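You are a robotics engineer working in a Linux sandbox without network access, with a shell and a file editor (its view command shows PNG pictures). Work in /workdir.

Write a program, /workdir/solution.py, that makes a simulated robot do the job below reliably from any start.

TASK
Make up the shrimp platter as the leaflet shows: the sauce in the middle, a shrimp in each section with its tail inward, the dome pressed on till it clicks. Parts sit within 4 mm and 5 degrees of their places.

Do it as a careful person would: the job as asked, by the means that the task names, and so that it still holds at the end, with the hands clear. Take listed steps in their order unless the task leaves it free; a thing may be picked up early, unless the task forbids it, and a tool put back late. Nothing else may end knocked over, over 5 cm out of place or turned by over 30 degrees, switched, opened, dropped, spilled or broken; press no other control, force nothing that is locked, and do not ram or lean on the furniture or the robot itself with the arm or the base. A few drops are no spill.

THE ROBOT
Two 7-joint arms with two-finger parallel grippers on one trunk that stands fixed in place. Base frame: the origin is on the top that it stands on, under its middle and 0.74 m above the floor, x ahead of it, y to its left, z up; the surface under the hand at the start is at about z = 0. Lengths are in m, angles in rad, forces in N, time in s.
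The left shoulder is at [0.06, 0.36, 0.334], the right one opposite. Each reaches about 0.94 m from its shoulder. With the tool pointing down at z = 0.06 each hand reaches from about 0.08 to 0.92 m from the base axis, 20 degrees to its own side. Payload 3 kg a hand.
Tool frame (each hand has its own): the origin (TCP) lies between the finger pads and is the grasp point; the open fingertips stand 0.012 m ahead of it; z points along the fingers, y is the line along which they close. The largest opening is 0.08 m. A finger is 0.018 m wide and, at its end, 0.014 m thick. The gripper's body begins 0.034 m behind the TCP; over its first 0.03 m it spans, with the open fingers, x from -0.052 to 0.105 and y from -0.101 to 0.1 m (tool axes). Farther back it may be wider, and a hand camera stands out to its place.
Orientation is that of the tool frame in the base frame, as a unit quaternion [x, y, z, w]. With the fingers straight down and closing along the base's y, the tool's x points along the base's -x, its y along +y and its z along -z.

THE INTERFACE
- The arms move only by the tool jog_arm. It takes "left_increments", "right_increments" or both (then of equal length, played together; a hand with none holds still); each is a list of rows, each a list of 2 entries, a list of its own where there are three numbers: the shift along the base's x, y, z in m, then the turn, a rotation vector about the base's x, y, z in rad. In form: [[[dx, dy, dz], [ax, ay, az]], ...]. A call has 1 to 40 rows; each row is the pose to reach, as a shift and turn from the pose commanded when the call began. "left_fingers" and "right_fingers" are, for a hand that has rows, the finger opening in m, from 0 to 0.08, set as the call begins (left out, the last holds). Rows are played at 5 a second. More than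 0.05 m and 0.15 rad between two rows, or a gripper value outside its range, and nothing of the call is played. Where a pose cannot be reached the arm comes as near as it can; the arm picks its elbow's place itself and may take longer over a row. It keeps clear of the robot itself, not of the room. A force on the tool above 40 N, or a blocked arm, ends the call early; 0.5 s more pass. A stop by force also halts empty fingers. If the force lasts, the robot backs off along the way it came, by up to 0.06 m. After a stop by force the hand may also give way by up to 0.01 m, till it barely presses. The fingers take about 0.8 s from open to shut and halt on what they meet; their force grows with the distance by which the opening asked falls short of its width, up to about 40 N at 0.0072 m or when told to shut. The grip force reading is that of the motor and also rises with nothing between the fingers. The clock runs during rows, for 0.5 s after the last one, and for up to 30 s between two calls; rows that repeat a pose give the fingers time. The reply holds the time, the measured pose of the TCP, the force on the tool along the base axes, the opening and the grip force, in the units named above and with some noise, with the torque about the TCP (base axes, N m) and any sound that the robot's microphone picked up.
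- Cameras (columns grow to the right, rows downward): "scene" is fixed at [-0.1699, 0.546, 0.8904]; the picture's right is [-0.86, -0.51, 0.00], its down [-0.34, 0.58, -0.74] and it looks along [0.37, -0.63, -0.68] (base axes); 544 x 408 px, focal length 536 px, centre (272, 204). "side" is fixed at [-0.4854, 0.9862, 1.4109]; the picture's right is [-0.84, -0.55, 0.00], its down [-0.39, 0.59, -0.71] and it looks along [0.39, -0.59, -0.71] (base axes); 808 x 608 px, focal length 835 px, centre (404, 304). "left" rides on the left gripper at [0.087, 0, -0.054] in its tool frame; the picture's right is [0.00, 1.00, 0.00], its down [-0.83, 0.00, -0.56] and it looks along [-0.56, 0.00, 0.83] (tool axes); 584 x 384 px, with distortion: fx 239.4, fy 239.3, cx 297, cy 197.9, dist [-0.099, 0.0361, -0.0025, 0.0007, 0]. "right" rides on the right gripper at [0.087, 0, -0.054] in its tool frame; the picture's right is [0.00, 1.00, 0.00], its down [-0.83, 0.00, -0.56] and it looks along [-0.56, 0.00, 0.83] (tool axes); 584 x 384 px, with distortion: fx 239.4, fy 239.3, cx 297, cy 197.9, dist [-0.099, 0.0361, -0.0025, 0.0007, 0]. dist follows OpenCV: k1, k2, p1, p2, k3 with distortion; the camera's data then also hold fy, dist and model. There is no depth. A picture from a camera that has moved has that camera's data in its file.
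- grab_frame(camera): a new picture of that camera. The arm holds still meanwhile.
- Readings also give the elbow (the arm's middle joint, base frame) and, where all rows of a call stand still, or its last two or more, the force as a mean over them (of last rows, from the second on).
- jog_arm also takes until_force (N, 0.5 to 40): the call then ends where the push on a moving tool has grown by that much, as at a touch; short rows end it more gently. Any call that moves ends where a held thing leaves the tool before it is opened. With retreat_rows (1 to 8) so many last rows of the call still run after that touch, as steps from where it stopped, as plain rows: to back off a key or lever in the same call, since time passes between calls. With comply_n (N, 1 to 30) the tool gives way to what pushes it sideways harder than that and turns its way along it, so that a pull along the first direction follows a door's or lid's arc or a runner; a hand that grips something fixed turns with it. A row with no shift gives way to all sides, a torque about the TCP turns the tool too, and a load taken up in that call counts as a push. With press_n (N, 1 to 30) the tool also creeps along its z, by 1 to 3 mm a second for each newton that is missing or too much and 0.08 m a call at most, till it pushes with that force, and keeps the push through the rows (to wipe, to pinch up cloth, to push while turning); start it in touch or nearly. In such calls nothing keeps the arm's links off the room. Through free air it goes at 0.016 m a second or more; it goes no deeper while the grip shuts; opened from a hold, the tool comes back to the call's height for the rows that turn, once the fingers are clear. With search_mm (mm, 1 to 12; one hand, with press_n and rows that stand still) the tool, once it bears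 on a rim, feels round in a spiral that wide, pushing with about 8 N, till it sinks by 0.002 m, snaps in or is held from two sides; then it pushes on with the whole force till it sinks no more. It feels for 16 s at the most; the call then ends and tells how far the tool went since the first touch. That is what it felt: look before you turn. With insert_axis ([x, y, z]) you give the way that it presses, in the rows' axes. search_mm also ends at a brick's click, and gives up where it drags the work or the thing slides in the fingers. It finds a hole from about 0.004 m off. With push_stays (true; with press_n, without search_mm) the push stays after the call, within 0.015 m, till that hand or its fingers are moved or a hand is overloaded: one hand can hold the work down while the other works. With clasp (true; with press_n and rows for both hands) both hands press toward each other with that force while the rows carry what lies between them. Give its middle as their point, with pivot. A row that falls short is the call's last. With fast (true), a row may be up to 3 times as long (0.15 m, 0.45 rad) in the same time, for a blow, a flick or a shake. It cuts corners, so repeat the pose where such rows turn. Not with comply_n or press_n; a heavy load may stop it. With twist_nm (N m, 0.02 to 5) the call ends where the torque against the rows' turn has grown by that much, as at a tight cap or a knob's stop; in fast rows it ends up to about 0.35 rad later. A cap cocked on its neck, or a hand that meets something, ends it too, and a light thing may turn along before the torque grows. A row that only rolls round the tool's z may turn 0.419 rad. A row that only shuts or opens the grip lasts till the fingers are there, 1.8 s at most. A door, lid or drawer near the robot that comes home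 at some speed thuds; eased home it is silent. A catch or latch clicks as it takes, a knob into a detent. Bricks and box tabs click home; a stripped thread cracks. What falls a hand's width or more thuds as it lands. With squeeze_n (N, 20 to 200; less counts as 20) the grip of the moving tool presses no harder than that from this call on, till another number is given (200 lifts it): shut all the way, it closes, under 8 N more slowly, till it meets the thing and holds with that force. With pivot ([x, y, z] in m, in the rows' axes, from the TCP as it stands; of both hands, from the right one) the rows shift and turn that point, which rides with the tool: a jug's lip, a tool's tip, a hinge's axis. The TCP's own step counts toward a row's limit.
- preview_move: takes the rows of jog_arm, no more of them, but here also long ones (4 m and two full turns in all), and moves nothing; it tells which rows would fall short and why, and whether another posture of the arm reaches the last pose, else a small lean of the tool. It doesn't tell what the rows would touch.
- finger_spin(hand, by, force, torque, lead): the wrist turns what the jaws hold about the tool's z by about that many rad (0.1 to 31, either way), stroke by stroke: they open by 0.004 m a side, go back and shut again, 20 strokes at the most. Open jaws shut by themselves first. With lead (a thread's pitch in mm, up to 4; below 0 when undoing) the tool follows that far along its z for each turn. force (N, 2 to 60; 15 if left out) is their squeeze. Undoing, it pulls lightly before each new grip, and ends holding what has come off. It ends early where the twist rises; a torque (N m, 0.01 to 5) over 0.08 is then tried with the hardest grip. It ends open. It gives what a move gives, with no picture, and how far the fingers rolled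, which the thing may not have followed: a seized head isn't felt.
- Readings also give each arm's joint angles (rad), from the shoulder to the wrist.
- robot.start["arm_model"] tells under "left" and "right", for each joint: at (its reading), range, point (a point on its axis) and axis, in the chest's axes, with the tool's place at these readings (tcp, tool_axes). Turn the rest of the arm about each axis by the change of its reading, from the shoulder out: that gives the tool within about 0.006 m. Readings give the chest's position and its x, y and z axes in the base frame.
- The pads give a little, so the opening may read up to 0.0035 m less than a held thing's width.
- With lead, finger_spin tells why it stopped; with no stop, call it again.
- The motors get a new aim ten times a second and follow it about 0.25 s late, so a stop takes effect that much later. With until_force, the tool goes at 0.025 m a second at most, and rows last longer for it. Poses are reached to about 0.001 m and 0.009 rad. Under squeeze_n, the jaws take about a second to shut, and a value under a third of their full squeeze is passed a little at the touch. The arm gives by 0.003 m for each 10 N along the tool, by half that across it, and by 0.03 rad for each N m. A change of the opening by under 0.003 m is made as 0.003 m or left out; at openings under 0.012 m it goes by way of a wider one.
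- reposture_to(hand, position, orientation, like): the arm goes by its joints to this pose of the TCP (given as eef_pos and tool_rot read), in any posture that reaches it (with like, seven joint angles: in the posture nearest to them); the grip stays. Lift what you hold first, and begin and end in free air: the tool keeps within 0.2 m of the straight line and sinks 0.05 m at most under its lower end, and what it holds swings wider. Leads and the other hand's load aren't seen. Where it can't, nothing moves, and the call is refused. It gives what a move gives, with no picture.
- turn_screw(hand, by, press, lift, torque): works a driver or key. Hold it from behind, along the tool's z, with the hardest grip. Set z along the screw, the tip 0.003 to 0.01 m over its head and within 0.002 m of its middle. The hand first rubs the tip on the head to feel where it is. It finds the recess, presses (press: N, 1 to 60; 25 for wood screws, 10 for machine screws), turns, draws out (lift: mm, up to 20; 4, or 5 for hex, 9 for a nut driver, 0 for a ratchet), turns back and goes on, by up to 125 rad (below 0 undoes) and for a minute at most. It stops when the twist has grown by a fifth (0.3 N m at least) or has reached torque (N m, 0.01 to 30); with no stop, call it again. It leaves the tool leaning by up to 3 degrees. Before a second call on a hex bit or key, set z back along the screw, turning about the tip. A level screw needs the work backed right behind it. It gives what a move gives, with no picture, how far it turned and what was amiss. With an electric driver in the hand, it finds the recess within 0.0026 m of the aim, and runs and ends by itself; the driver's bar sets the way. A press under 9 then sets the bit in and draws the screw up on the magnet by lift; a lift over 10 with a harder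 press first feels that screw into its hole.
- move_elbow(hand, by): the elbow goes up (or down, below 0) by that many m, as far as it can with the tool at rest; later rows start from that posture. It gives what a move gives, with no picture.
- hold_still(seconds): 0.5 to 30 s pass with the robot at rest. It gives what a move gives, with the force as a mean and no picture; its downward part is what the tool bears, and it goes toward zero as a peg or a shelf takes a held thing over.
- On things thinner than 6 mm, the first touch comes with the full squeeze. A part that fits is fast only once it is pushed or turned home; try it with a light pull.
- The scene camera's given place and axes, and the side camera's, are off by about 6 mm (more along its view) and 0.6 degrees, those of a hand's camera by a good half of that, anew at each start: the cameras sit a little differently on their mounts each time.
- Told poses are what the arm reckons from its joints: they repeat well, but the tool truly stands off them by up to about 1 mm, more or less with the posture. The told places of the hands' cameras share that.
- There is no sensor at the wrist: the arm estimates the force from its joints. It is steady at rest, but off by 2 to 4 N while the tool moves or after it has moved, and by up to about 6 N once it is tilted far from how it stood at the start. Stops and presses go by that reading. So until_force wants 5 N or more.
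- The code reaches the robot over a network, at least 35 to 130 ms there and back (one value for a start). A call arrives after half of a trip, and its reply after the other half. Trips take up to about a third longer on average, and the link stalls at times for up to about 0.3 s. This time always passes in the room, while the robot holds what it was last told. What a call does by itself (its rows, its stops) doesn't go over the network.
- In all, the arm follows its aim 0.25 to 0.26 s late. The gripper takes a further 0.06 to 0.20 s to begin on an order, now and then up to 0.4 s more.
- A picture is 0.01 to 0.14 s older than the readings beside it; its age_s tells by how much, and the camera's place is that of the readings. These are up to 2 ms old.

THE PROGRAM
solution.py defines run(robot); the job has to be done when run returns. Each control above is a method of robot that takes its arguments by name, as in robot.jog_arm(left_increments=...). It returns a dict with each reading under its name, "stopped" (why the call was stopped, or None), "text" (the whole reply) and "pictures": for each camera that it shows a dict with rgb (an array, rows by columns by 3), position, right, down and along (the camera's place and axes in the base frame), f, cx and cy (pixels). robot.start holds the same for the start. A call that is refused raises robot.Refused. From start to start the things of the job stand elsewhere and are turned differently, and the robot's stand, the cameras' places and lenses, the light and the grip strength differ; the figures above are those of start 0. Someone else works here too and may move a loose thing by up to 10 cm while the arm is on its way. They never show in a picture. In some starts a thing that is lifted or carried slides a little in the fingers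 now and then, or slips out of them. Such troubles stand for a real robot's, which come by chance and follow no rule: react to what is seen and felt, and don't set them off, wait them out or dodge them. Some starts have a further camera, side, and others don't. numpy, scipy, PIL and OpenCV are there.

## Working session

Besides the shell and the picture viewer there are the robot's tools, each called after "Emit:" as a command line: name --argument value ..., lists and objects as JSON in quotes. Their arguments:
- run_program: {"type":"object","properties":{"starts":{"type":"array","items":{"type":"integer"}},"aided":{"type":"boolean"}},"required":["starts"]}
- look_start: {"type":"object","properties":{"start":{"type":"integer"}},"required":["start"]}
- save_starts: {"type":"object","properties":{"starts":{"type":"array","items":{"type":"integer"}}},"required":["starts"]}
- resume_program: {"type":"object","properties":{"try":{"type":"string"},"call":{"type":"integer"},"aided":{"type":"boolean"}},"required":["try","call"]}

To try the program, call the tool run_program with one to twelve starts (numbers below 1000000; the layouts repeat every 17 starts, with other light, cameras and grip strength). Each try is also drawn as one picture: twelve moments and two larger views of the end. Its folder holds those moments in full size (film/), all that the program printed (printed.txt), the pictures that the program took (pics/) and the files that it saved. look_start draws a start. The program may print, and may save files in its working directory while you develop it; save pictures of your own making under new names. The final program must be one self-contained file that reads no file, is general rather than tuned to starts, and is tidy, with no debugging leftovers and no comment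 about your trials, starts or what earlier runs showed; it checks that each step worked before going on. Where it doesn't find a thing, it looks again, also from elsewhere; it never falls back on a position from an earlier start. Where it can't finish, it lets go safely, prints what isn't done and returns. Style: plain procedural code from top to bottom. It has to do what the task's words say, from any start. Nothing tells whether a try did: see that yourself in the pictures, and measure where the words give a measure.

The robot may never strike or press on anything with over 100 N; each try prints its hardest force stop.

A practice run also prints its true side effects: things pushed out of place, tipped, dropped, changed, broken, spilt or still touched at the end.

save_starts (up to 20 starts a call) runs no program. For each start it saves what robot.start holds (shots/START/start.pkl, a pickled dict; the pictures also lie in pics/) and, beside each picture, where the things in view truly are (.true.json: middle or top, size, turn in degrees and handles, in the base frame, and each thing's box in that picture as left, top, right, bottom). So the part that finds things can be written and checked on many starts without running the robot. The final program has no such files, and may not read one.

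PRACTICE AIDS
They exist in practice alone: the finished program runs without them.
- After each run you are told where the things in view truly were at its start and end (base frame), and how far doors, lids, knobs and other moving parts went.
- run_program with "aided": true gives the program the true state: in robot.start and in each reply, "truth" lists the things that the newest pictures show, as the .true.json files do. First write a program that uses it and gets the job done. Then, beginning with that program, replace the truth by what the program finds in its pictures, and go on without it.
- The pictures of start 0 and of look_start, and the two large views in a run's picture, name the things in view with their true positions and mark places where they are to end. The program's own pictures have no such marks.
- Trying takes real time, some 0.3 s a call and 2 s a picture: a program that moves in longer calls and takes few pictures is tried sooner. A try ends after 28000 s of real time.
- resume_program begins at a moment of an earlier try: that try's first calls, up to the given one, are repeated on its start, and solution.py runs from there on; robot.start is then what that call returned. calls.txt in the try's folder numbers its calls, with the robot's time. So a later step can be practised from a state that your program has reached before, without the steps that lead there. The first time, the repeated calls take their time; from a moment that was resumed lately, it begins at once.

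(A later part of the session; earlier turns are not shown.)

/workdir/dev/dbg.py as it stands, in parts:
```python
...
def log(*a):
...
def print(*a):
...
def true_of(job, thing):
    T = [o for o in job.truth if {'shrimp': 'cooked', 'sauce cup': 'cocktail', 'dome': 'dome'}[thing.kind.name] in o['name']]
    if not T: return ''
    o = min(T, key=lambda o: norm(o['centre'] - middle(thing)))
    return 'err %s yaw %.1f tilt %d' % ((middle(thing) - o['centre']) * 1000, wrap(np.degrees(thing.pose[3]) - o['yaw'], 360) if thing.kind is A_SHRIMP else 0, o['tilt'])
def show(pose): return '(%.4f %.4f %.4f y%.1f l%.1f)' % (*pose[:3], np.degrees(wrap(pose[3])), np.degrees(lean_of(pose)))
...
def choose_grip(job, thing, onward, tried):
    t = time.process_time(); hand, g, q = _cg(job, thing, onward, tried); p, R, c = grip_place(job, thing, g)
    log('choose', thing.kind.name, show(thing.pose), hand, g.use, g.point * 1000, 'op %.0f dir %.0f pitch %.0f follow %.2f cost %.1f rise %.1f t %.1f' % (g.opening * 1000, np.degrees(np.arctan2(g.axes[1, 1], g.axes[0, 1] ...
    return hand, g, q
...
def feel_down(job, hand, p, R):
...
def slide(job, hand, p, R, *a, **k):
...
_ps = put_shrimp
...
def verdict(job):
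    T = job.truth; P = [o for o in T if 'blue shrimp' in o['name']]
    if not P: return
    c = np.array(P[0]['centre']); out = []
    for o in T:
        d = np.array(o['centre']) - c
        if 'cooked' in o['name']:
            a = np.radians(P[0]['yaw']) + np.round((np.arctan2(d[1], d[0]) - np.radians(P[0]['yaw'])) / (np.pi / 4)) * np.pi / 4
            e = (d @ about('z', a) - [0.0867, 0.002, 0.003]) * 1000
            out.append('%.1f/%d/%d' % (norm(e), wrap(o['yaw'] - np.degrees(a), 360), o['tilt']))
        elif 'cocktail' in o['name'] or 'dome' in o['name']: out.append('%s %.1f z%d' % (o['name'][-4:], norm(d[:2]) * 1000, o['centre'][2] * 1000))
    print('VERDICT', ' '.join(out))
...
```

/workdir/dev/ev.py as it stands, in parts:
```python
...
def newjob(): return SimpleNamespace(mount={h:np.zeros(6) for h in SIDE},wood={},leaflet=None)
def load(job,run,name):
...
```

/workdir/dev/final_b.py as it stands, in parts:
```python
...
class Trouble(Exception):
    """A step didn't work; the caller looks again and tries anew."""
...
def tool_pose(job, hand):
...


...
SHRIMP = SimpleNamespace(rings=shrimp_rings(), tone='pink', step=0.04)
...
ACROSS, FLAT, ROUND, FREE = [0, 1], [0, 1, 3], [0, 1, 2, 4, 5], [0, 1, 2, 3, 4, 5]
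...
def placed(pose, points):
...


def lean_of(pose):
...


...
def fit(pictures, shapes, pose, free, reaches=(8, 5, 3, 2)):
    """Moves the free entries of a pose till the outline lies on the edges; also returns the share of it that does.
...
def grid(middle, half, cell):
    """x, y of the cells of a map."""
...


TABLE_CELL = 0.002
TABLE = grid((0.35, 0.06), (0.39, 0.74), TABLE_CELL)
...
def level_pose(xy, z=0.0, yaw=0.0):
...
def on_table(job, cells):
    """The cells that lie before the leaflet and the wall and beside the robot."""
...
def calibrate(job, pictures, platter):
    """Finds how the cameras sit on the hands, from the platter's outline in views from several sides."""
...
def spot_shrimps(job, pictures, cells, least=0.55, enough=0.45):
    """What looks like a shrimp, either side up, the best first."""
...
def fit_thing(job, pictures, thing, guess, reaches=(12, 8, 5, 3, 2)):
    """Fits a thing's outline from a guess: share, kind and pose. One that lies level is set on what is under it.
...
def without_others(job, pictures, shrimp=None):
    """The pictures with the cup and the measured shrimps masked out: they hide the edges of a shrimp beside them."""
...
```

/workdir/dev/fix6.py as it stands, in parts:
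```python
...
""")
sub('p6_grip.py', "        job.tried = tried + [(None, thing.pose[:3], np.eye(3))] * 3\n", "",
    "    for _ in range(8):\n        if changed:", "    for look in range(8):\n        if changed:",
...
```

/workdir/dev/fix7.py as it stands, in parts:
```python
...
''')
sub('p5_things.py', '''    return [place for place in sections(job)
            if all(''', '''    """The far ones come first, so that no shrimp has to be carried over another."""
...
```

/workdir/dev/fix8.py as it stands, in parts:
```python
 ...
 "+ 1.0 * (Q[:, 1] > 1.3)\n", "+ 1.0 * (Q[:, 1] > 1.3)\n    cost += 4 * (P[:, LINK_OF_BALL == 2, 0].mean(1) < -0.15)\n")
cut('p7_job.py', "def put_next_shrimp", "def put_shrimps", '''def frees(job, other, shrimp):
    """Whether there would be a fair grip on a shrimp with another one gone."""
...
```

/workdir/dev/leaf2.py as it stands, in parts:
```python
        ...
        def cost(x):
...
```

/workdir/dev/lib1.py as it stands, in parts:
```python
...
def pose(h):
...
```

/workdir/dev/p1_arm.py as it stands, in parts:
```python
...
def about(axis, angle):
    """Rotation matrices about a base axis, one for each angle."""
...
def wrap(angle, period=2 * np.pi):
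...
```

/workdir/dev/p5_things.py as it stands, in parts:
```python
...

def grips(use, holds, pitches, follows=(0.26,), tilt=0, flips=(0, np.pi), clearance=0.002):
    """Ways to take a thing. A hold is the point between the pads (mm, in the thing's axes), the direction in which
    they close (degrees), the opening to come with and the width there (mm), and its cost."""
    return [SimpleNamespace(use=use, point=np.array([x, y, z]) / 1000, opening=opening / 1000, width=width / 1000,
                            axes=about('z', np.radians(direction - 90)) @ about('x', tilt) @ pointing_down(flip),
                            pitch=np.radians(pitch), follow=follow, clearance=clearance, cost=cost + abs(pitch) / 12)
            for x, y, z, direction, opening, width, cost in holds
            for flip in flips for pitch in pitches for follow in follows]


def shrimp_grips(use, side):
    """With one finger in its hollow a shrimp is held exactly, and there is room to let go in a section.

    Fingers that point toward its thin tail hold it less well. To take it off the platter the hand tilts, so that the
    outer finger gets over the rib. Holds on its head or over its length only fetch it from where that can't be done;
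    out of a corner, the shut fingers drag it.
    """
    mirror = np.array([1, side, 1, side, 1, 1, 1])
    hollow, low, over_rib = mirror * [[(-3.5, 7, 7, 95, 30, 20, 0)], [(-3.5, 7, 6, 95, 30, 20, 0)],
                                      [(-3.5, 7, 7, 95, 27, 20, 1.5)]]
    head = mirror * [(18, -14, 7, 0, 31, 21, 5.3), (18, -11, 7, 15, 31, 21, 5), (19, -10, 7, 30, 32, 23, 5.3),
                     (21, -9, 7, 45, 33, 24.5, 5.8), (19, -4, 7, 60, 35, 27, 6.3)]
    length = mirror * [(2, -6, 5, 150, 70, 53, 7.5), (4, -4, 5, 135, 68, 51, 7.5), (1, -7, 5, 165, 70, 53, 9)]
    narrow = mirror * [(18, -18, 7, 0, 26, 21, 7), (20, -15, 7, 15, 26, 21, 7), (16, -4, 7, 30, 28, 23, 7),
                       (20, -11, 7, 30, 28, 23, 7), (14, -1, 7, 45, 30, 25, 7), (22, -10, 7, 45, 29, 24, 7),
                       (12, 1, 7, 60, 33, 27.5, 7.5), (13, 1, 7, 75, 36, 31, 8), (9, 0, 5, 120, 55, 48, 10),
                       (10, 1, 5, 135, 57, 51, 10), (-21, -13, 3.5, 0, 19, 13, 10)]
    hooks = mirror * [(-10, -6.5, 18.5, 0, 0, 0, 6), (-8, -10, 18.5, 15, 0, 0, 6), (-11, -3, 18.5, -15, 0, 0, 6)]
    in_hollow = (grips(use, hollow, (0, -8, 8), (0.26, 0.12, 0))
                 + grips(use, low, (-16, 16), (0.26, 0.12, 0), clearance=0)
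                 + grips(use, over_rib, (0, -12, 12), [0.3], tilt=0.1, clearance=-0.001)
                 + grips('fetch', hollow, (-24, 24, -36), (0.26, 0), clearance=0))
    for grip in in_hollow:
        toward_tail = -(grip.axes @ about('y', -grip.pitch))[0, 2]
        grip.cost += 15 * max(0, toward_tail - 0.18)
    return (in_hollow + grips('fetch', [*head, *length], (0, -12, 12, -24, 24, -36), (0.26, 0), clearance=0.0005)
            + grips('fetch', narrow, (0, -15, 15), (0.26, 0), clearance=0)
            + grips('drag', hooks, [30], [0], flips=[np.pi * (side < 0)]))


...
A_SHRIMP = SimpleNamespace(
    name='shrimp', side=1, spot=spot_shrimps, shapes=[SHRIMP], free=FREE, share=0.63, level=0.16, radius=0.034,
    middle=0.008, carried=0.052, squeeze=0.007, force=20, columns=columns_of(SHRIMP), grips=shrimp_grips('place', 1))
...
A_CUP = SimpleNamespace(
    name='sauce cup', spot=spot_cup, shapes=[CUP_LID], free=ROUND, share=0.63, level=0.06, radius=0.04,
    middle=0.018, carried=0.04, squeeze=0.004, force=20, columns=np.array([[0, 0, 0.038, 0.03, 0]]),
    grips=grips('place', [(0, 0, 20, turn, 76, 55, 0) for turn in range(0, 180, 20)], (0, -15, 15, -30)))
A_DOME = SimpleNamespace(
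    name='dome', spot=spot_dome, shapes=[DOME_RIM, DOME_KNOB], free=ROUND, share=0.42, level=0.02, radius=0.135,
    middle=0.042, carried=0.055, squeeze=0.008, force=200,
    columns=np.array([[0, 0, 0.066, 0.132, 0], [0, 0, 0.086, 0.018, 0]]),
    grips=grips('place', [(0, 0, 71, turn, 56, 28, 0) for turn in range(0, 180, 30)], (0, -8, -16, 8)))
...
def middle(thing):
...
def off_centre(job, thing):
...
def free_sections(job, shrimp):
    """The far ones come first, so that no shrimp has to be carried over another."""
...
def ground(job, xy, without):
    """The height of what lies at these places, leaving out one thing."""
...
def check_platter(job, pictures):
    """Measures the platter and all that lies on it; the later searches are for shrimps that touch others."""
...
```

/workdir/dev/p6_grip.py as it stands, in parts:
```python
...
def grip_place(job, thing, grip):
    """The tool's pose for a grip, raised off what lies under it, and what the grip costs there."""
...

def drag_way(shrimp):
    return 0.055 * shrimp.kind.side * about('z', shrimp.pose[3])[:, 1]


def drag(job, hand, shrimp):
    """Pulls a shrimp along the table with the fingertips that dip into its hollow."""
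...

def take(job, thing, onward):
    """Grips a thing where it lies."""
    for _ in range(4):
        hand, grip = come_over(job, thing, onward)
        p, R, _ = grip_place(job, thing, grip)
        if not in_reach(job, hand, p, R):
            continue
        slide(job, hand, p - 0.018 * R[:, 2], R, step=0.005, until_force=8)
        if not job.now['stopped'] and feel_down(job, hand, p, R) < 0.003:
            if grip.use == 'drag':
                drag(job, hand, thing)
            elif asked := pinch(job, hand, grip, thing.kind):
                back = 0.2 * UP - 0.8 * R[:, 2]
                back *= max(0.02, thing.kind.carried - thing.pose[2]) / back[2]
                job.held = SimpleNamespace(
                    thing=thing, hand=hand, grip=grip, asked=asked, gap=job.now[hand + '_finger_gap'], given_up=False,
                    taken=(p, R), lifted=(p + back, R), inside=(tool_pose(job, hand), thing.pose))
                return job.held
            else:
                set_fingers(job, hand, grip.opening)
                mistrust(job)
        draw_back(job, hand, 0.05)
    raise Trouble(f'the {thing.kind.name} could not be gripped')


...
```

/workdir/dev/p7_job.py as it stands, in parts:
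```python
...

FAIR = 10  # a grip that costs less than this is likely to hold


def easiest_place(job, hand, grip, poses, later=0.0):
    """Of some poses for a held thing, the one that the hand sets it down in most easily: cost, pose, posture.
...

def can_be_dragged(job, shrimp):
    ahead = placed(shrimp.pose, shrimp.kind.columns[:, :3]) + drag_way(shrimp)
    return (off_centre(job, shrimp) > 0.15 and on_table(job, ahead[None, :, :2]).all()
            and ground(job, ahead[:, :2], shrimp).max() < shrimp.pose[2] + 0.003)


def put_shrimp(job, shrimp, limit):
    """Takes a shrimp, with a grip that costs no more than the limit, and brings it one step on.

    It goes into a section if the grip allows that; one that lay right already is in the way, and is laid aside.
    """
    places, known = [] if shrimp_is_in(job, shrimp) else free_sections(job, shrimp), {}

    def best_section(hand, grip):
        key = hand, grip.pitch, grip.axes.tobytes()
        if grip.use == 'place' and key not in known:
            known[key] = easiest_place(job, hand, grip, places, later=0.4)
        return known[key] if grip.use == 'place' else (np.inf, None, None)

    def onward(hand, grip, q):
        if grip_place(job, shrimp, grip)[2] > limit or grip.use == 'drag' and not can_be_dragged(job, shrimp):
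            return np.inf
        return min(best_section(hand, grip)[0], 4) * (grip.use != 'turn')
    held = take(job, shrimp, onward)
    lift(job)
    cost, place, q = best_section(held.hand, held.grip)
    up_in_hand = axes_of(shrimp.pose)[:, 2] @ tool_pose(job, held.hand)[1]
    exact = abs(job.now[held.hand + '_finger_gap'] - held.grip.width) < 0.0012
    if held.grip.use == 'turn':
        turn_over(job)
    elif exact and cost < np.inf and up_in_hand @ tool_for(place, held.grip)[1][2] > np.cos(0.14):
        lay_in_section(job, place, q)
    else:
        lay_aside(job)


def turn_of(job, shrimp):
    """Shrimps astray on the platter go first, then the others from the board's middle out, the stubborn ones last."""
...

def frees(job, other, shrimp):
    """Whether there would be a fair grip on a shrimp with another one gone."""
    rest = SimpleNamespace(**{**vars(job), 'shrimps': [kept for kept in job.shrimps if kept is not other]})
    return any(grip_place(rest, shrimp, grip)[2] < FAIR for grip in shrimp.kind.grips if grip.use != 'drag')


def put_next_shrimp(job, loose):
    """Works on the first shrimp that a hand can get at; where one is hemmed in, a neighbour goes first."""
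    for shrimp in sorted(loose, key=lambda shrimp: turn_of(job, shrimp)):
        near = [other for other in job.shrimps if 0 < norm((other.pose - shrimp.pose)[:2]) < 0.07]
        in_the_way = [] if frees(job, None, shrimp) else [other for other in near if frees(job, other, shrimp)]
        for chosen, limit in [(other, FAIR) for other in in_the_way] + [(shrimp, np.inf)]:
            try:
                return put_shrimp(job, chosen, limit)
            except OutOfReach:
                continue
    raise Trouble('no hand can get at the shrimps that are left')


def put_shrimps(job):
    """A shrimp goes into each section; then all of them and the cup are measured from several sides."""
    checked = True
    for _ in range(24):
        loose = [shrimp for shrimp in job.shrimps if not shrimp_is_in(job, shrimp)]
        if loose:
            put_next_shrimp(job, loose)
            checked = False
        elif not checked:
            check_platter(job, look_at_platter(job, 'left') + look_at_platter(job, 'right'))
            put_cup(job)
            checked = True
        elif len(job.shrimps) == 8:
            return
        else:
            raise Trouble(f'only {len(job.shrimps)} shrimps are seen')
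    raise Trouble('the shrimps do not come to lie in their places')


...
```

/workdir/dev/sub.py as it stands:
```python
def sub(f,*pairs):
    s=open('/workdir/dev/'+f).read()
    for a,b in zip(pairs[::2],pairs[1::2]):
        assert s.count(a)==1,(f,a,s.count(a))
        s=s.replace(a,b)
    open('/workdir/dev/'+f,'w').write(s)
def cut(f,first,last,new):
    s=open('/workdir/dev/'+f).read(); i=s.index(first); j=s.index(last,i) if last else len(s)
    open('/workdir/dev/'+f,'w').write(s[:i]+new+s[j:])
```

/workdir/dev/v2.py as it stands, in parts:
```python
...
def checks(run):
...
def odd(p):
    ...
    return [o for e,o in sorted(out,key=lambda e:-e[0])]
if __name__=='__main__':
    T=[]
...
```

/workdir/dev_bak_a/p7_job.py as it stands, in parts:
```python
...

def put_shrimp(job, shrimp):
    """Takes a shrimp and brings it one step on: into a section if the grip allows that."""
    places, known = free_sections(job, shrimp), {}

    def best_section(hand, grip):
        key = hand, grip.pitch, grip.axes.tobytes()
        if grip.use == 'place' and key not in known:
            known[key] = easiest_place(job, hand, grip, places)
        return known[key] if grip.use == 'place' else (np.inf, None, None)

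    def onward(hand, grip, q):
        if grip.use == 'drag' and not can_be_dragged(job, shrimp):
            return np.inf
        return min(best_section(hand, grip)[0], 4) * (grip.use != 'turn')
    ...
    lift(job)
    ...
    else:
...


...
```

```bash
cd /workdir/dev; cp -r /workdir/dev/p[0-7]_*.py /workdir/dev_bak_a/ ; mkdir -p ../dev_bak_b; cp p[0-7]_*.py dbg.py ../dev_bak_b/; cat > fix9.py <<'EOF'
from sub import *
sub('p5_things.py', "def grips(use, holds, pitches, follows=(0.26,), tilt=0, flips=(0, np.pi), clearance=0.002):",
    "def grips(use, holds, pitches, follows=(0.26,), tilt=0, flips=(0, np.pi), clearance=0.002, pull=0.0):",
    '''the opening to come with and the width there (mm), and its cost."""''', '''the opening to come with and the width there (mm), and its cost. Pull is how far one drags."""''',
    "clearance=clearance, cost=cost + abs(pitch) / 12)", "clearance=clearance, cost=cost + abs(pitch) / 12,\n                            way=pull * about('z', np.radians(direction))[:, int(opening == 0)])",
    "    out of a corner, the shut fingers drag it.", "    out of a corner, the shut fingers drag it, and fingertips astride its back slide it off what hems it in.",
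    "    in_hollow = (", """    astride = mirror * [(18, -11, 15, 0, 14, 14, 9), (16.5, -2, 14.5, 25, 14, 14, 9), (13, 3.5, 14, 45, 14, 14, 9),
                        (6, 9, 13.5, 65, 13, 13, 9), (-1.5, 10, 12, 90, 12, 12, 9)]
    in_hollow = (""",
    "            + grips('drag', hooks, [30], [0], flips=[np.pi * (side < 0)]))",
    """            + grips('drag', hooks, [30], [0], flips=[np.pi * (side < 0)], pull=0.055 * side)
            + [grip for pull in (-0.016, 0.016) for grip in grips('drag', astride, [0], [0], clearance=-0.003, pull=pull)])""")
cut('p6_grip.py', "def drag_way", "def take(", '''def drag(job, hand, shrimp, grip):
    """Pulls a shrimp along with the fingertips that rest on it."""
    p, R = tool_pose(job, hand)
    slide(job, hand, p + about('z', shrimp.pose[3]) @ grip.way, R, step=0.004, until_force=8)
    shrimp.pose = shrimp.pose + np.r_[0.85 * (tool_pose(job, hand)[0] - p)[:2], 0, 0, 0, 0]


''')
sub('p6_grip.py', """        if not job.now['stopped'] and feel_down(job, hand, p, R) < 0.003:
            if grip.use == 'drag':
                drag(job, hand, thing)
""", """        if not job.now['stopped'] and feel_down(job, hand, p, R) < (0.008 if grip.use == 'drag' else 0.003):
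            if grip.use == 'drag':
                drag(job, hand, thing, grip)
""")
cut('p7_job.py', "def can_be_dragged", "    def best_section", '''def drag_cost(job, shrimp, grip):
    """What it costs to drag a shrimp: the less, the more room it gains; inf if it would run into something."""
    here = placed(shrimp.pose, shrimp.kind.columns[:, :3])[:, :2]
    there = here + (about('z', shrimp.pose[3]) @ grip.way)[:2]
    level = max(ground(job, here, shrimp).max(), shrimp.pose[2])
    leaves_platter = off_centre(job, shrimp) < 0.15 and norm(grip.way) > 0.02
    if leaves_platter or not on_table(job, there[None]).all() or ground(job, there, shrimp).max() > level + 0.003:
        return np.inf
    around = grid((0, 0), (0.02, 0.02), 0.004).reshape(-1, 1, 2)
    before, after = ((ground(job, around + body, shrimp) > 0.016).mean() for body in (here, there))
    return 6 * (after + 0.01) / (before + 0.01) if before > 0.02 else 4 + 10 * (norm(grip.way) < 0.02)


def put_shrimp(job, shrimp):
    """Takes a shrimp and brings it one step on: into a section if the grip allows that."""
    places, known = free_sections(job, shrimp), {}

''')
sub('p7_job.py', """        if grip_place(job, shrimp, grip)[2] > limit or grip.use == 'drag' and not can_be_dragged(job, shrimp):
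            return np.inf
""", """        if grip.use == 'drag':
            return drag_cost(job, shrimp, grip)
""", "FAIR = 10  # a grip that costs less than this is likely to hold\n\n\n", "")
cut('p7_job.py', "def frees", "def put_shrimps", '''def put_next_shrimp(job, loose):
    """Works on the first shrimp that a hand can get at."""
    for shrimp in sorted(loose, key=lambda shrimp: turn_of(job, shrimp)):
        try:
            return put_shrimp(job, shrimp)
        except OutOfReach:
            continue
    raise Trouble('no hand can get at the shrimps that are left')


''')
sub('dbg.py', "def put_shrimp(job, shrimp, limit):\n    try: return _ps(job, shrimp, limit)\n    except OutOfReach: log(' OUT OF REACH', show(shrimp.pose), limit); raise",
 "def put_shrimp(job, shrimp):\n    try: return _ps(job, shrimp)\n    except OutOfReach: log(' OUT OF REACH', show(shrimp.pose)); raise",
 "hand, g.use, g.point * 1000,", "hand, g.use + (' %.0f,%.0f' % tuple(1000 * (about('z', thing.pose[3]) @ g.way)[:2]) if g.use == 'drag' else ''), g.point * 1000,")
EOF
python fix9.py; cat > pile.py <<'EOF'
from v2 import *
def sets(runs):
    for run in runs:
        for call,ns in checks(run):
            p=pic(run,ns[1])
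            if odd(p): yield run,call,ns
def setjob(run,ns):
    job=newjob(); P=[load(job,run,'p%03d'%n) for n in ns]
    for p in P: p.mount=job.mount[p.hand]
    T={}
    for p in P:
        for o in p.truth: T[(o['name'],tuple(o['centre']))]=o
    job.T=list(T.values()); g=lambda n:[o for o in job.T if n in o['name']]
    job.platter=calibrate(job,P,level_pose(g('blue shrimp')[0]['centre']))
    job.cup=SimpleNamespace(kind=A_CUP,pose=level_pose(g('cocktail')[0]['centre'],0.007)); job.dome=SimpleNamespace(kind=A_DOME,pose=level_pose((0.3,2)))
    job.shrimps=[]; job.clutter=np.zeros(TABLE.shape[:2],bool); job.held=None; job.tried=[]; job.random=np.random.default_rng(0)
    job.true=[o for o in g('cooked') if norm((o['centre']-job.platter[:3])[:2])<0.14]
    return job,P
def report(job):
    out=[]; used=set()
    for o in job.true:
        if not job.shrimps: out.append('MISS'); continue
        s=min(job.shrimps,key=lambda s:norm(middle(s)-o['centre'])); e=norm(middle(s)-o['centre'])*1000
        y=wrap(np.degrees(s.pose[3])-o['yaw'],360) if s.kind is A_SHRIMP else 0
        flipped=(o['tilt']>90)!=(s.kind is not A_SHRIMP)
        if e>14: out.append('MISS(z%d t%d)'%(o['centre'][2]*1000,o['tilt'])); continue
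        used.add(id(s))
        if e>4 or abs(y)>8 or flipped: out.append('BAD(%.0f/%.0f%s z%d t%d)'%(e,y,' flip'*flipped,o['centre'][2]*1000,o['tilt']))
    out+=['FALSE' for s in job.shrimps if id(s) not in used]
    return out
if __name__=='__main__':
    for run,call,ns in sets(sys.argv[1:]):
        if run[-3:] in ('514','516') and call>800: continue
        job,P=setjob(run,ns); t=time.time(); check_platter(job,P)
        print(run,call,len(job.true),'t %.1f'%(time.time()-t),*report(job),flush=True)
EOF
python pile.py 054_start513 054_start514 054_start515 054_start516
```

```text
054_start513 345 6 t 5.4
054_start513 689 8 t 6.6
054_start513 774 8 t 7.4 MISS(z15 t0) MISS(z23 t17)
054_start513 824 8 t 7.2 MISS(z15 t0) MISS(z23 t17)
054_start513 874 8 t 7.1 MISS(z15 t0) MISS(z23 t17)
054_start513 923 8 t 7.1 MISS(z15 t0) MISS(z23 t17)
054_start513 973 8 t 7.1 MISS(z15 t0) MISS(z23 t17)
054_start514 331 6 t 4.9
054_start514 529 8 t 6.1
054_start514 614 8 t 6.2
054_start515 336 6 t 5.2
054_start515 565 8 t 7.0 MISS(z24 t12)
054_start515 611 8 t 6.7 BAD(4/-11 z24 t12)
054_start515 728 8 t 6.0 BAD(9/-19 z26 t15)
054_start515 776 8 t 6.4 MISS(z26 t15)
054_start515 839 8 t 6.5 MISS(z26 t15)
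054_start515 887 8 t 6.5 MISS(z26 t15)
054_start515 949 8 t 6.1 BAD(9/-20 z26 t15)
054_start515 1011 8 t 6.4 MISS(z26 t15)
054_start515 1062 8 t 5.9 BAD(9/-22 z26 t15)
054_start515 1110 8 t 6.4 MISS(z26 t15)
054_start516 345 6 t 4.8
054_start516 421 6 t 4.8
054_start516 574 8 t 5.8
054_start516 728 7 t 5.5
```

```bash
cd /workdir/dev; cat > t10.py <<'EOF'
from pile import *
def show(pose): return '(%.1f %.1f %.1f y%.1f l%.1f)' % (*pose[:3]*1000, np.degrees(wrap(pose[3])), np.degrees(lean_of(pose)))
for run,ns in (('054_start513',[110,111,112,113,114,115]),('054_start515',[77,78,79,80,81,82]),('054_start515',[107,108,109,110,111,112])):
    job,P=setjob(run,ns); check_platter(job,P); o=odd(P[1])[0]; print(run,'true',np.array(o['centre'])*1000,o['yaw'],o['tilt'])
    job.shrimps=[s for s in job.shrimps if lean_of(s.pose)<0.05]
    Q=without_others(job,P); cells=grid(o['centre'][:2],(0.07,0.07),TABLE_CELL)
    for s in spot_shrimps(job,Q,cells,0.3):
        sh,k,pose=fit_thing(job,Q,s,s); print('  spot %.2f'%s.score,s.kind.side,show(s.pose),'-> %.2f'%sh,k.side,show(pose))
    for t in job.true:
        if norm(np.subtract(t['centre'],o['centre']))<0.04:
            g=SimpleNamespace(kind=A_SHRIMP,pose=level_pose(t['centre'],t['centre'][2]-0.008,np.radians(t['yaw'])),views=1)
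            for nm,pp in (('masked',Q),('plain',P)):
                pose,sh=fit(pp,[SHRIMP],g.pose,FREE,(12,8,5,3,2)); sh2=fit_thing(job,pp,g,g); print('  from truth',t['tilt'],nm,'%.2f'%sh,show(pose),'| %.2f'%sh2[0],show(sh2[2]))
EOF
python t10.py
```

```text
054_start513 true [309. 255.  23.] 90.0 17
  spot 0.80 -1 (309.0 259.0 5.0 y-90.0 l0.0) -> 0.61 1 (310.8 257.4 13.4 y90.3 l17.1)
  spot 0.59 -1 (335.0 281.0 5.0 y-40.0 l0.0) -> 0.25 -1 (335.0 273.0 7.2 y-33.4 l36.5)
  spot 0.52 1 (359.0 311.0 5.0 y-20.0 l0.0) -> 0.31 1 (352.7 300.6 19.2 y-7.7 l52.4)
  spot 0.50 -1 (309.0 231.0 5.0 y90.0 l0.0) -> 0.00 1 (315.7 227.7 2.6 y-102.1 l66.3)
  spot 0.42 1 (363.0 277.0 5.0 y-160.0 l0.0) -> 0.31 1 (351.5 281.3 8.2 y-154.0 l51.0)
  spot 0.32 1 (333.0 325.0 5.0 y0.0 l0.0) -> 0.31 1 (327.1 318.5 18.1 y3.6 l54.8)
  spot 0.31 1 (307.0 287.0 5.0 y-90.0 l0.0) -> 0.17 -1 (307.3 289.0 0.5 y109.3 l30.2)
  from truth 0 masked 0.50 (331.5 260.8 7.5 y44.1 l3.7) | 0.51 (330.9 260.9 7.0 y44.9 l0.0)
  from truth 0 plain 0.50 (331.5 260.8 7.5 y44.1 l3.7) | 0.51 (330.9 260.9 7.0 y44.9 l0.0)
  from truth 17 masked 0.58 (311.0 257.6 13.4 y89.0 l18.1) | 0.58 (311.0 257.6 13.4 y89.0 l18.1)
  from truth 17 plain 0.58 (311.0 257.6 13.4 y89.0 l18.1) | 0.58 (311.0 257.6 13.4 y89.0 l18.1)
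054_start515 true [299. 190.  24.] 175.0 12
  spot 0.91 1 (291.0 190.0 5.0 y150.0 l0.0) -> 0.62 1 (292.7 187.2 14.3 y159.8 l30.8)
  spot 0.49 -1 (321.0 192.0 5.0 y-160.0 l0.0) -> 0.28 -1 (324.4 189.1 8.2 y-174.0 l24.6)
  spot 0.43 1 (285.0 218.0 5.0 y-110.0 l0.0) -> 0.19 1 (297.6 213.2 21.3 y-109.6 l49.2)
  spot 0.40 1 (249.0 252.0 5.0 y160.0 l0.0) -> 0.00 -1 (279.1 232.2 14.2 y-26.0 l84.6)
  spot 0.40 1 (263.0 196.0 5.0 y-10.0 l0.0) -> 0.25 1 (270.3 193.9 17.6 y-13.1 l33.3)
  spot 0.40 1 (233.0 198.0 5.0 y90.0 l0.0) -> 0.00 1 (253.6 191.7 23.5 y61.6 l59.6)
  spot 0.36 1 (303.0 164.0 5.0 y90.0 l0.0) -> 0.00 1 (315.2 163.3 27.3 y79.5 l62.4)
  spot 0.36 -1 (235.0 226.0 5.0 y60.0 l0.0) -> 0.00 -1 (262.6 206.1 22.2 y46.4 l73.7)
  spot 0.33 -1 (277.0 260.0 5.0 y-160.0 l0.0) -> 0.26 -1 (281.2 248.8 14.1 y-171.6 l50.4)
  from truth 0 masked 0.00 (306.0 210.0 7.0 y131.0 l0.0) | 0.00 (306.0 210.0 7.0 y131.0 l0.0)
  from truth 0 plain 0.66 (306.0 210.7 7.0 y130.1 l3.7) | 0.66 (306.0 210.7 7.0 y130.1 l3.7)
  from truth 12 masked 0.80 (299.5 191.3 17.3 y175.1 l14.4) | 0.80 (299.5 191.3 17.3 y175.1 l14.4)
  from truth 12 plain 0.56 (299.4 191.1 16.4 y176.5 l6.9) | 0.56 (299.4 191.1 16.4 y176.5 l6.9)
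054_start515 true [290. 201.  26.] -148.0 15
  spot 0.90 1 (288.0 203.0 5.0 y-150.0 l0.0) -> 0.60 1 (291.3 202.5 16.6 y-145.5 l8.6)
  spot 0.58 1 (264.0 187.0 5.0 y30.0 l0.0) -> 0.34 1 (268.7 188.2 12.4 y19.0 l55.0)
  spot 0.45 1 (228.0 145.0 5.0 y120.0 l0.0) -> 0.00 1 (247.7 142.1 28.3 y129.7 l58.8)
  spot 0.41 1 (220.0 183.0 5.0 y80.0 l0.0) -> 0.24 -1 (234.2 176.5 8.7 y-112.4 l53.3)
  spot 0.38 -1 (282.0 271.0 5.0 y-150.0 l0.0) -> 0.26 -1 (286.6 256.7 7.1 y-157.2 l53.5)
  spot 0.35 1 (222.0 211.0 5.0 y-50.0 l0.0) -> 0.00 -1 (246.9 210.9 9.2 y101.9 l67.2)
  spot 0.33 1 (240.0 247.0 5.0 y150.0 l0.0) -> 0.09 1 (226.8 229.7 0.0 y164.6 l0.0)
  spot 0.32 -1 (290.0 175.0 5.0 y120.0 l0.0) -> 0.00 -1 (288.5 180.5 23.0 y118.0 l78.3)
  from truth 0 masked 0.00 (306.0 211.0 7.0 y131.0 l0.0) | 0.00 (306.0 211.0 7.0 y131.0 l0.0)
  from truth 0 plain 0.74 (305.4 210.8 7.3 y130.5 l1.4) | 0.74 (305.4 210.8 7.3 y130.5 l1.4)
  from truth 15 masked 0.86 (291.2 202.5 16.5 y-145.7 l8.5) | 0.60 (291.2 202.5 16.5 y-145.7 l8.5)
  from truth 15 plain 0.53 (292.0 204.0 19.6 y-141.7 l16.7) | 0.53 (292.0 204.0 19.6 y-141.7 l16.7)
```

```bash
cd /workdir/dev; ls; wc -l p*.py; diff -rq /workdir/dev_bak_b /workdir/dev | head -20
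```

```text
a.txt
b.txt
ba.py
bite.py
body.py
build.sh
cache_010_start1.pkl
cache_010_start12.pkl
cache_010_start16.pkl
cache_010_start6.pkl
cache_010_start7.pkl
cache_010_start9.pkl
cache_014_start107.pkl
cache_014_start109.pkl
cache_014_start114.pkl
cache_014_start2.pkl
cal2_039_start214.pkl
cal2_039_start217.pkl
cal2_040_start204.pkl
cal2_040_start206.pkl
cal2_040_start207.pkl
cal2_040_start208.pkl
cal2_040_start209.pkl
cal2_040_start210.pkl
cal2_041_start313.pkl
cal2_041_start314.pkl
cal2_041_start317.pkl
cal2_041_start318.pkl
cal2_041_start320.pkl
cal2_041_start321.pkl
cal2_046_start411.pkl
cal5r.npy
cal_(-0.5,0).pkl
cal_(0,-1).pkl
cal_0.pkl
cal_2.pkl
collect.py
common.py
corners.pkl
dbg.py
ds.py
e1.py
e2.py
e3.py
e4.py
e5.py
e6.py
e7.py
ev.py
ev2.py
ev3.py
ev4.py
ev5.py
ev6.py
exp.py
feas.py
final_a.py
final_b.py
fix1.py
fix2.py
fix3.py
fix4.py
fix5.py
fix6.py
fix7.py
fix8.py
fix9.py
holds.py
ih.pkl
ih.py
ih_build.py
ih_out.pkl
inj.py
inj2.py
kin.py
leaf.py
leaf2.py
leaf3.py
leaf4.py
lg
lib0.py
lib1.py
m1.png
m2.png
m3.png
mast.py
mk.sh
o0.txt
o2.txt
off.py
ortho.py
p0_head.py
p1_arm.py
p2_move.py
p3_see.py
p4_find.py
p5_things.py
p6_grip.py
p7_job.py
pile.py
plan.py
plat.py
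plat2.py
probe.py
rows.npy
shape.py
shrimp.npy
st.py
st1.py
st2.py
st3.py
stray.py
sub.py
sv.py
t.py
t1.py
t10.py
t2.py
t3.py
t4.py
t5.py
t6.py
t7.py
t8.py
t9.py
v1.py
v2.py
x1.py
   26 p0_head.py
  180 p1_arm.py
  187 p2_move.py
  192 p3_see.py
  198 p4_find.py
  263 p5_things.py
  260 p6_grip.py
  322 p7_job.py
   35 pile.py
   25 plan.py
   50 plat.py
   26 plat2.py
   25 probe.py
 1789 total
Only in /workdir/dev: a.txt
Only in /workdir/dev: b.txt
Only in /workdir/dev: ba.py
Only in /workdir/dev: bite.py
Only in /workdir/dev: body.py
Only in /workdir/dev: build.sh
Only in /workdir/dev: cache_010_start1.pkl
Only in /workdir/dev: cache_010_start12.pkl
Only in /workdir/dev: cache_010_start16.pkl
Only in /workdir/dev: cache_010_start6.pkl
Only in /workdir/dev: cache_010_start7.pkl
Only in /workdir/dev: cache_010_start9.pkl
Only in /workdir/dev: cache_014_start107.pkl
Only in /workdir/dev: cache_014_start109.pkl
Only in /workdir/dev: cache_014_start114.pkl
Only in /workdir/dev: cache_014_start2.pkl
Only in /workdir/dev: cal2_039_start214.pkl
Only in /workdir/dev: cal2_039_start217.pkl
Only in /workdir/dev: cal2_040_start204.pkl
Only in /workdir/dev: cal2_040_start206.pkl
```

```bash
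cd /workdir/dev; for f in p0_head p1_arm p2_move p3_see p4_find p5_things p6_grip p7_job; do diff -u /workdir/dev_bak_b/$f.py $f.py; done
```

```text
--- /workdir/dev_bak_b/p5_things.py	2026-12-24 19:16:03.116460686 +0000
+++ p5_things.py	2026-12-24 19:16:03.137377284 +0000
@@ -1,11 +1,12 @@
 # ---------------------------------------------------------------- the things and their places
 
-def grips(use, holds, pitches, follows=(0.26,), tilt=0, flips=(0, np.pi), clearance=0.002):
+def grips(use, holds, pitches, follows=(0.26,), tilt=0, flips=(0, np.pi), clearance=0.002, pull=0.0):
     """Ways to take a thing. A hold is the point between the pads (mm, in the thing's axes), the direction in which
-    they close (degrees), the opening to come with and the width there (mm), and its cost."""
+    they close (degrees), the opening to come with and the width there (mm), and its cost. Pull is how far one drags."""
     return [SimpleNamespace(use=use, point=np.array([x, y, z]) / 1000, opening=opening / 1000, width=width / 1000,
                             axes=about('z', np.radians(direction - 90)) @ about('x', tilt) @ pointing_down(flip),
-                            pitch=np.radians(pitch), follow=follow, clearance=clearance, cost=cost + abs(pitch) / 12)
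+                            pitch=np.radians(pitch), follow=follow, clearance=clearance, cost=cost + abs(pitch) / 12,
+                            way=pull * about('z', np.radians(direction))[:, int(opening == 0)])
             for x, y, z, direction, opening, width, cost in holds
             for flip in flips for pitch in pitches for follow in follows]
 
@@ -15,7 +16,7 @@
 
     Fingers that point toward its thin tail hold it less well. To take it off the platter the hand tilts, so that the
     outer finger gets over the rib. Holds on its head or over its length only fetch it from where that can't be done;
-    out of a corner, the shut fingers drag it.
+    out of a corner, the shut fingers drag it, and fingertips astride its back slide it off what hems it in.
     """
     mirror = np.array([1, side, 1, side, 1, 1, 1])
     hollow, low, over_rib = mirror * [[(-3.5, 7, 7, 95, 30, 20, 0)], [(-3.5, 7, 6, 95, 30, 20, 0)],
@@ -28,6 +29,8 @@
                        (12, 1, 7, 60, 33, 27.5, 7.5), (13, 1, 7, 75, 36, 31, 8), (9, 0, 5, 120, 55, 48, 10),
                        (10, 1, 5, 135, 57, 51, 10), (-21, -13, 3.5, 0, 19, 13, 10)]
     hooks = mirror * [(-10, -6.5, 18.5, 0, 0, 0, 6), (-8, -10, 18.5, 15, 0, 0, 6), (-11, -3, 18.5, -15, 0, 0, 6)]
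+    astride = mirror * [(18, -11, 15, 0, 14, 14, 9), (16.5, -2, 14.5, 25, 14, 14, 9), (13, 3.5, 14, 45, 14, 14, 9),
+                        (6, 9, 13.5, 65, 13, 13, 9), (-1.5, 10, 12, 90, 12, 12, 9)]
     in_hollow = (grips(use, hollow, (0, -8, 8), (0.26, 0.12, 0))
                  + grips(use, low, (-16, 16), (0.26, 0.12, 0), clearance=0)
                  + grips(use, over_rib, (0, -12, 12), [0.3], tilt=0.1, clearance=-0.001)
@@ -37,7 +40,8 @@
         grip.cost += 15 * max(0, toward_tail - 0.18)
     return (in_hollow + grips('fetch', [*head, *length], (0, -12, 12, -24, 24, -36), (0.26, 0), clearance=0.0005)
             + grips('fetch', narrow, (0, -15, 15), (0.26, 0), clearance=0)
-            + grips('drag', hooks, [30], [0], flips=[np.pi * (side < 0)]))
+            + grips('drag', hooks, [30], [0], flips=[np.pi * (side < 0)], pull=0.055 * side)
+            + [grip for pull in (-0.016, 0.016) for grip in grips('drag', astride, [0], [0], clearance=-0.003, pull=pull)])
 
 
 def columns_of(shape):
--- /workdir/dev_bak_b/p6_grip.py	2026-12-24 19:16:03.116490786 +0000
+++ p6_grip.py	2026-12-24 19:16:03.137939825 +0000
@@ -110,15 +110,11 @@
     return None
 
 
-def drag_way(shrimp):
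-    return 0.055 * shrimp.kind.side * about('z', shrimp.pose[3])[:, 1]
-
-
-def drag(job, hand, shrimp):
-    """Pulls a shrimp along the table with the fingertips that dip into its hollow."""
+def drag(job, hand, shrimp, grip):
+    """Pulls a shrimp along with the fingertips that rest on it."""
     p, R = tool_pose(job, hand)
-    slide(job, hand, p + drag_way(shrimp), R, step=0.004, until_force=8)
-    shrimp.pose = level_pose(shrimp.pose[:3] + 0.85 * (tool_pose(job, hand)[0] - p), *shrimp.pose[2:4])
+    slide(job, hand, p + about('z', shrimp.pose[3]) @ grip.way, R, step=0.004, until_force=8)
+    shrimp.pose = shrimp.pose + np.r_[0.85 * (tool_pose(job, hand)[0] - p)[:2], 0, 0, 0, 0]
 
 
 def take(job, thing, onward):
@@ -129,9 +125,9 @@
         if not in_reach(job, hand, p, R):
             continue
         slide(job, hand, p - 0.018 * R[:, 2], R, step=0.005, until_force=8)
-        if not job.now['stopped'] and feel_down(job, hand, p, R) < 0.003:
+        if not job.now['stopped'] and feel_down(job, hand, p, R) < (0.008 if grip.use == 'drag' else 0.003):
             if grip.use == 'drag':
-                drag(job, hand, thing)
+                drag(job, hand, thing, grip)
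             elif asked := pinch(job, hand, grip, thing.kind):
                 back = 0.2 * UP - 0.8 * R[:, 2]
                 back *= max(0.02, thing.kind.carried - thing.pose[2]) / back[2]
--- /workdir/dev_bak_b/p7_job.py	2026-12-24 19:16:03.116503416 +0000
+++ p7_job.py	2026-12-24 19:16:03.138516136 +0000
@@ -1,8 +1,5 @@
 # ---------------------------------------------------------------- the job
 
-FAIR = 10  # a grip that costs less than this is likely to hold
-
-
 def easiest_place(job, hand, grip, poses, later=0.0):
     """Of some poses for a held thing, the one that the hand sets it down in most easily: cost, pose, posture.
 
@@ -109,18 +106,22 @@
     shrimp.kind, shrimp.pose = A_SHRIMP, level_pose(p, p[2] - 0.058, np.arctan2(R[1, 2], R[0, 2]) - np.pi / 2)
 
 
-def can_be_dragged(job, shrimp):
-    ahead = placed(shrimp.pose, shrimp.kind.columns[:, :3]) + drag_way(shrimp)
-    return (off_centre(job, shrimp) > 0.15 and on_table(job, ahead[None, :, :2]).all()
-            and ground(job, ahead[:, :2], shrimp).max() < shrimp.pose[2] + 0.003)
-
-
-def put_shrimp(job, shrimp, limit):
-    """Takes a shrimp, with a grip that costs no more than the limit, and brings it one step on.
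-
-    It goes into a section if the grip allows that; one that lay right already is in the way, and is laid aside.
-    """
-    places, known = [] if shrimp_is_in(job, shrimp) else free_sections(job, shrimp), {}
+def drag_cost(job, shrimp, grip):
+    """What it costs to drag a shrimp: the less, the more room it gains; inf if it would run into something."""
+    here = placed(shrimp.pose, shrimp.kind.columns[:, :3])[:, :2]
+    there = here + (about('z', shrimp.pose[3]) @ grip.way)[:2]
+    level = max(ground(job, here, shrimp).max(), shrimp.pose[2])
+    leaves_platter = off_centre(job, shrimp) < 0.15 and norm(grip.way) > 0.02
+    if leaves_platter or not on_table(job, there[None]).all() or ground(job, there, shrimp).max() > level + 0.003:
+        return np.inf
+    around = grid((0, 0), (0.02, 0.02), 0.004).reshape(-1, 1, 2)
+    before, after = ((ground(job, around + body, shrimp) > 0.016).mean() for body in (here, there))
+    return 6 * (after + 0.01) / (before + 0.01) if before > 0.02 else 4 + 10 * (norm(grip.way) < 0.02)
+
+
+def put_shrimp(job, shrimp):
+    """Takes a shrimp and brings it one step on: into a section if the grip allows that."""
+    places, known = free_sections(job, shrimp), {}
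 
     def best_section(hand, grip):
         key = hand, grip.pitch, grip.axes.tobytes()
@@ -129,8 +130,8 @@
         return known[key] if grip.use == 'place' else (np.inf, None, None)
 
     def onward(hand, grip, q):
-        if grip_place(job, shrimp, grip)[2] > limit or grip.use == 'drag' and not can_be_dragged(job, shrimp):
-            return np.inf
+        if grip.use == 'drag':
+            return drag_cost(job, shrimp, grip)
         return min(best_section(hand, grip)[0], 4) * (grip.use != 'turn')
     held = take(job, shrimp, onward)
     lift(job)
@@ -152,22 +153,13 @@
     return not (on_platter and shrimp.views), tries // 3, on_platter, norm(shrimp.pose[:2] - job.board.middle)
 
 
-def frees(job, other, shrimp):
-    """Whether there would be a fair grip on a shrimp with another one gone."""
-    rest = SimpleNamespace(**{**vars(job), 'shrimps': [kept for kept in job.shrimps if kept is not other]})
-    return any(grip_place(rest, shrimp, grip)[2] < FAIR for grip in shrimp.kind.grips if grip.use != 'drag')
-
-
 def put_next_shrimp(job, loose):
-    """Works on the first shrimp that a hand can get at; where one is hemmed in, a neighbour goes first."""
+    """Works on the first shrimp that a hand can get at."""
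     for shrimp in sorted(loose, key=lambda shrimp: turn_of(job, shrimp)):
-        near = [other for other in job.shrimps if 0 < norm((other.pose - shrimp.pose)[:2]) < 0.07]
-        in_the_way = [] if frees(job, None, shrimp) else [other for other in near if frees(job, other, shrimp)]
-        for chosen, limit in [(other, FAIR) for other in in_the_way] + [(shrimp, np.inf)]:
-            try:
-                return put_shrimp(job, chosen, limit)
-            except OutOfReach:
-                continue
+        try:
+            return put_shrimp(job, shrimp)
+        except OutOfReach:
+            continue
     raise Trouble('no hand can get at the shrimps that are left')
 
 
```

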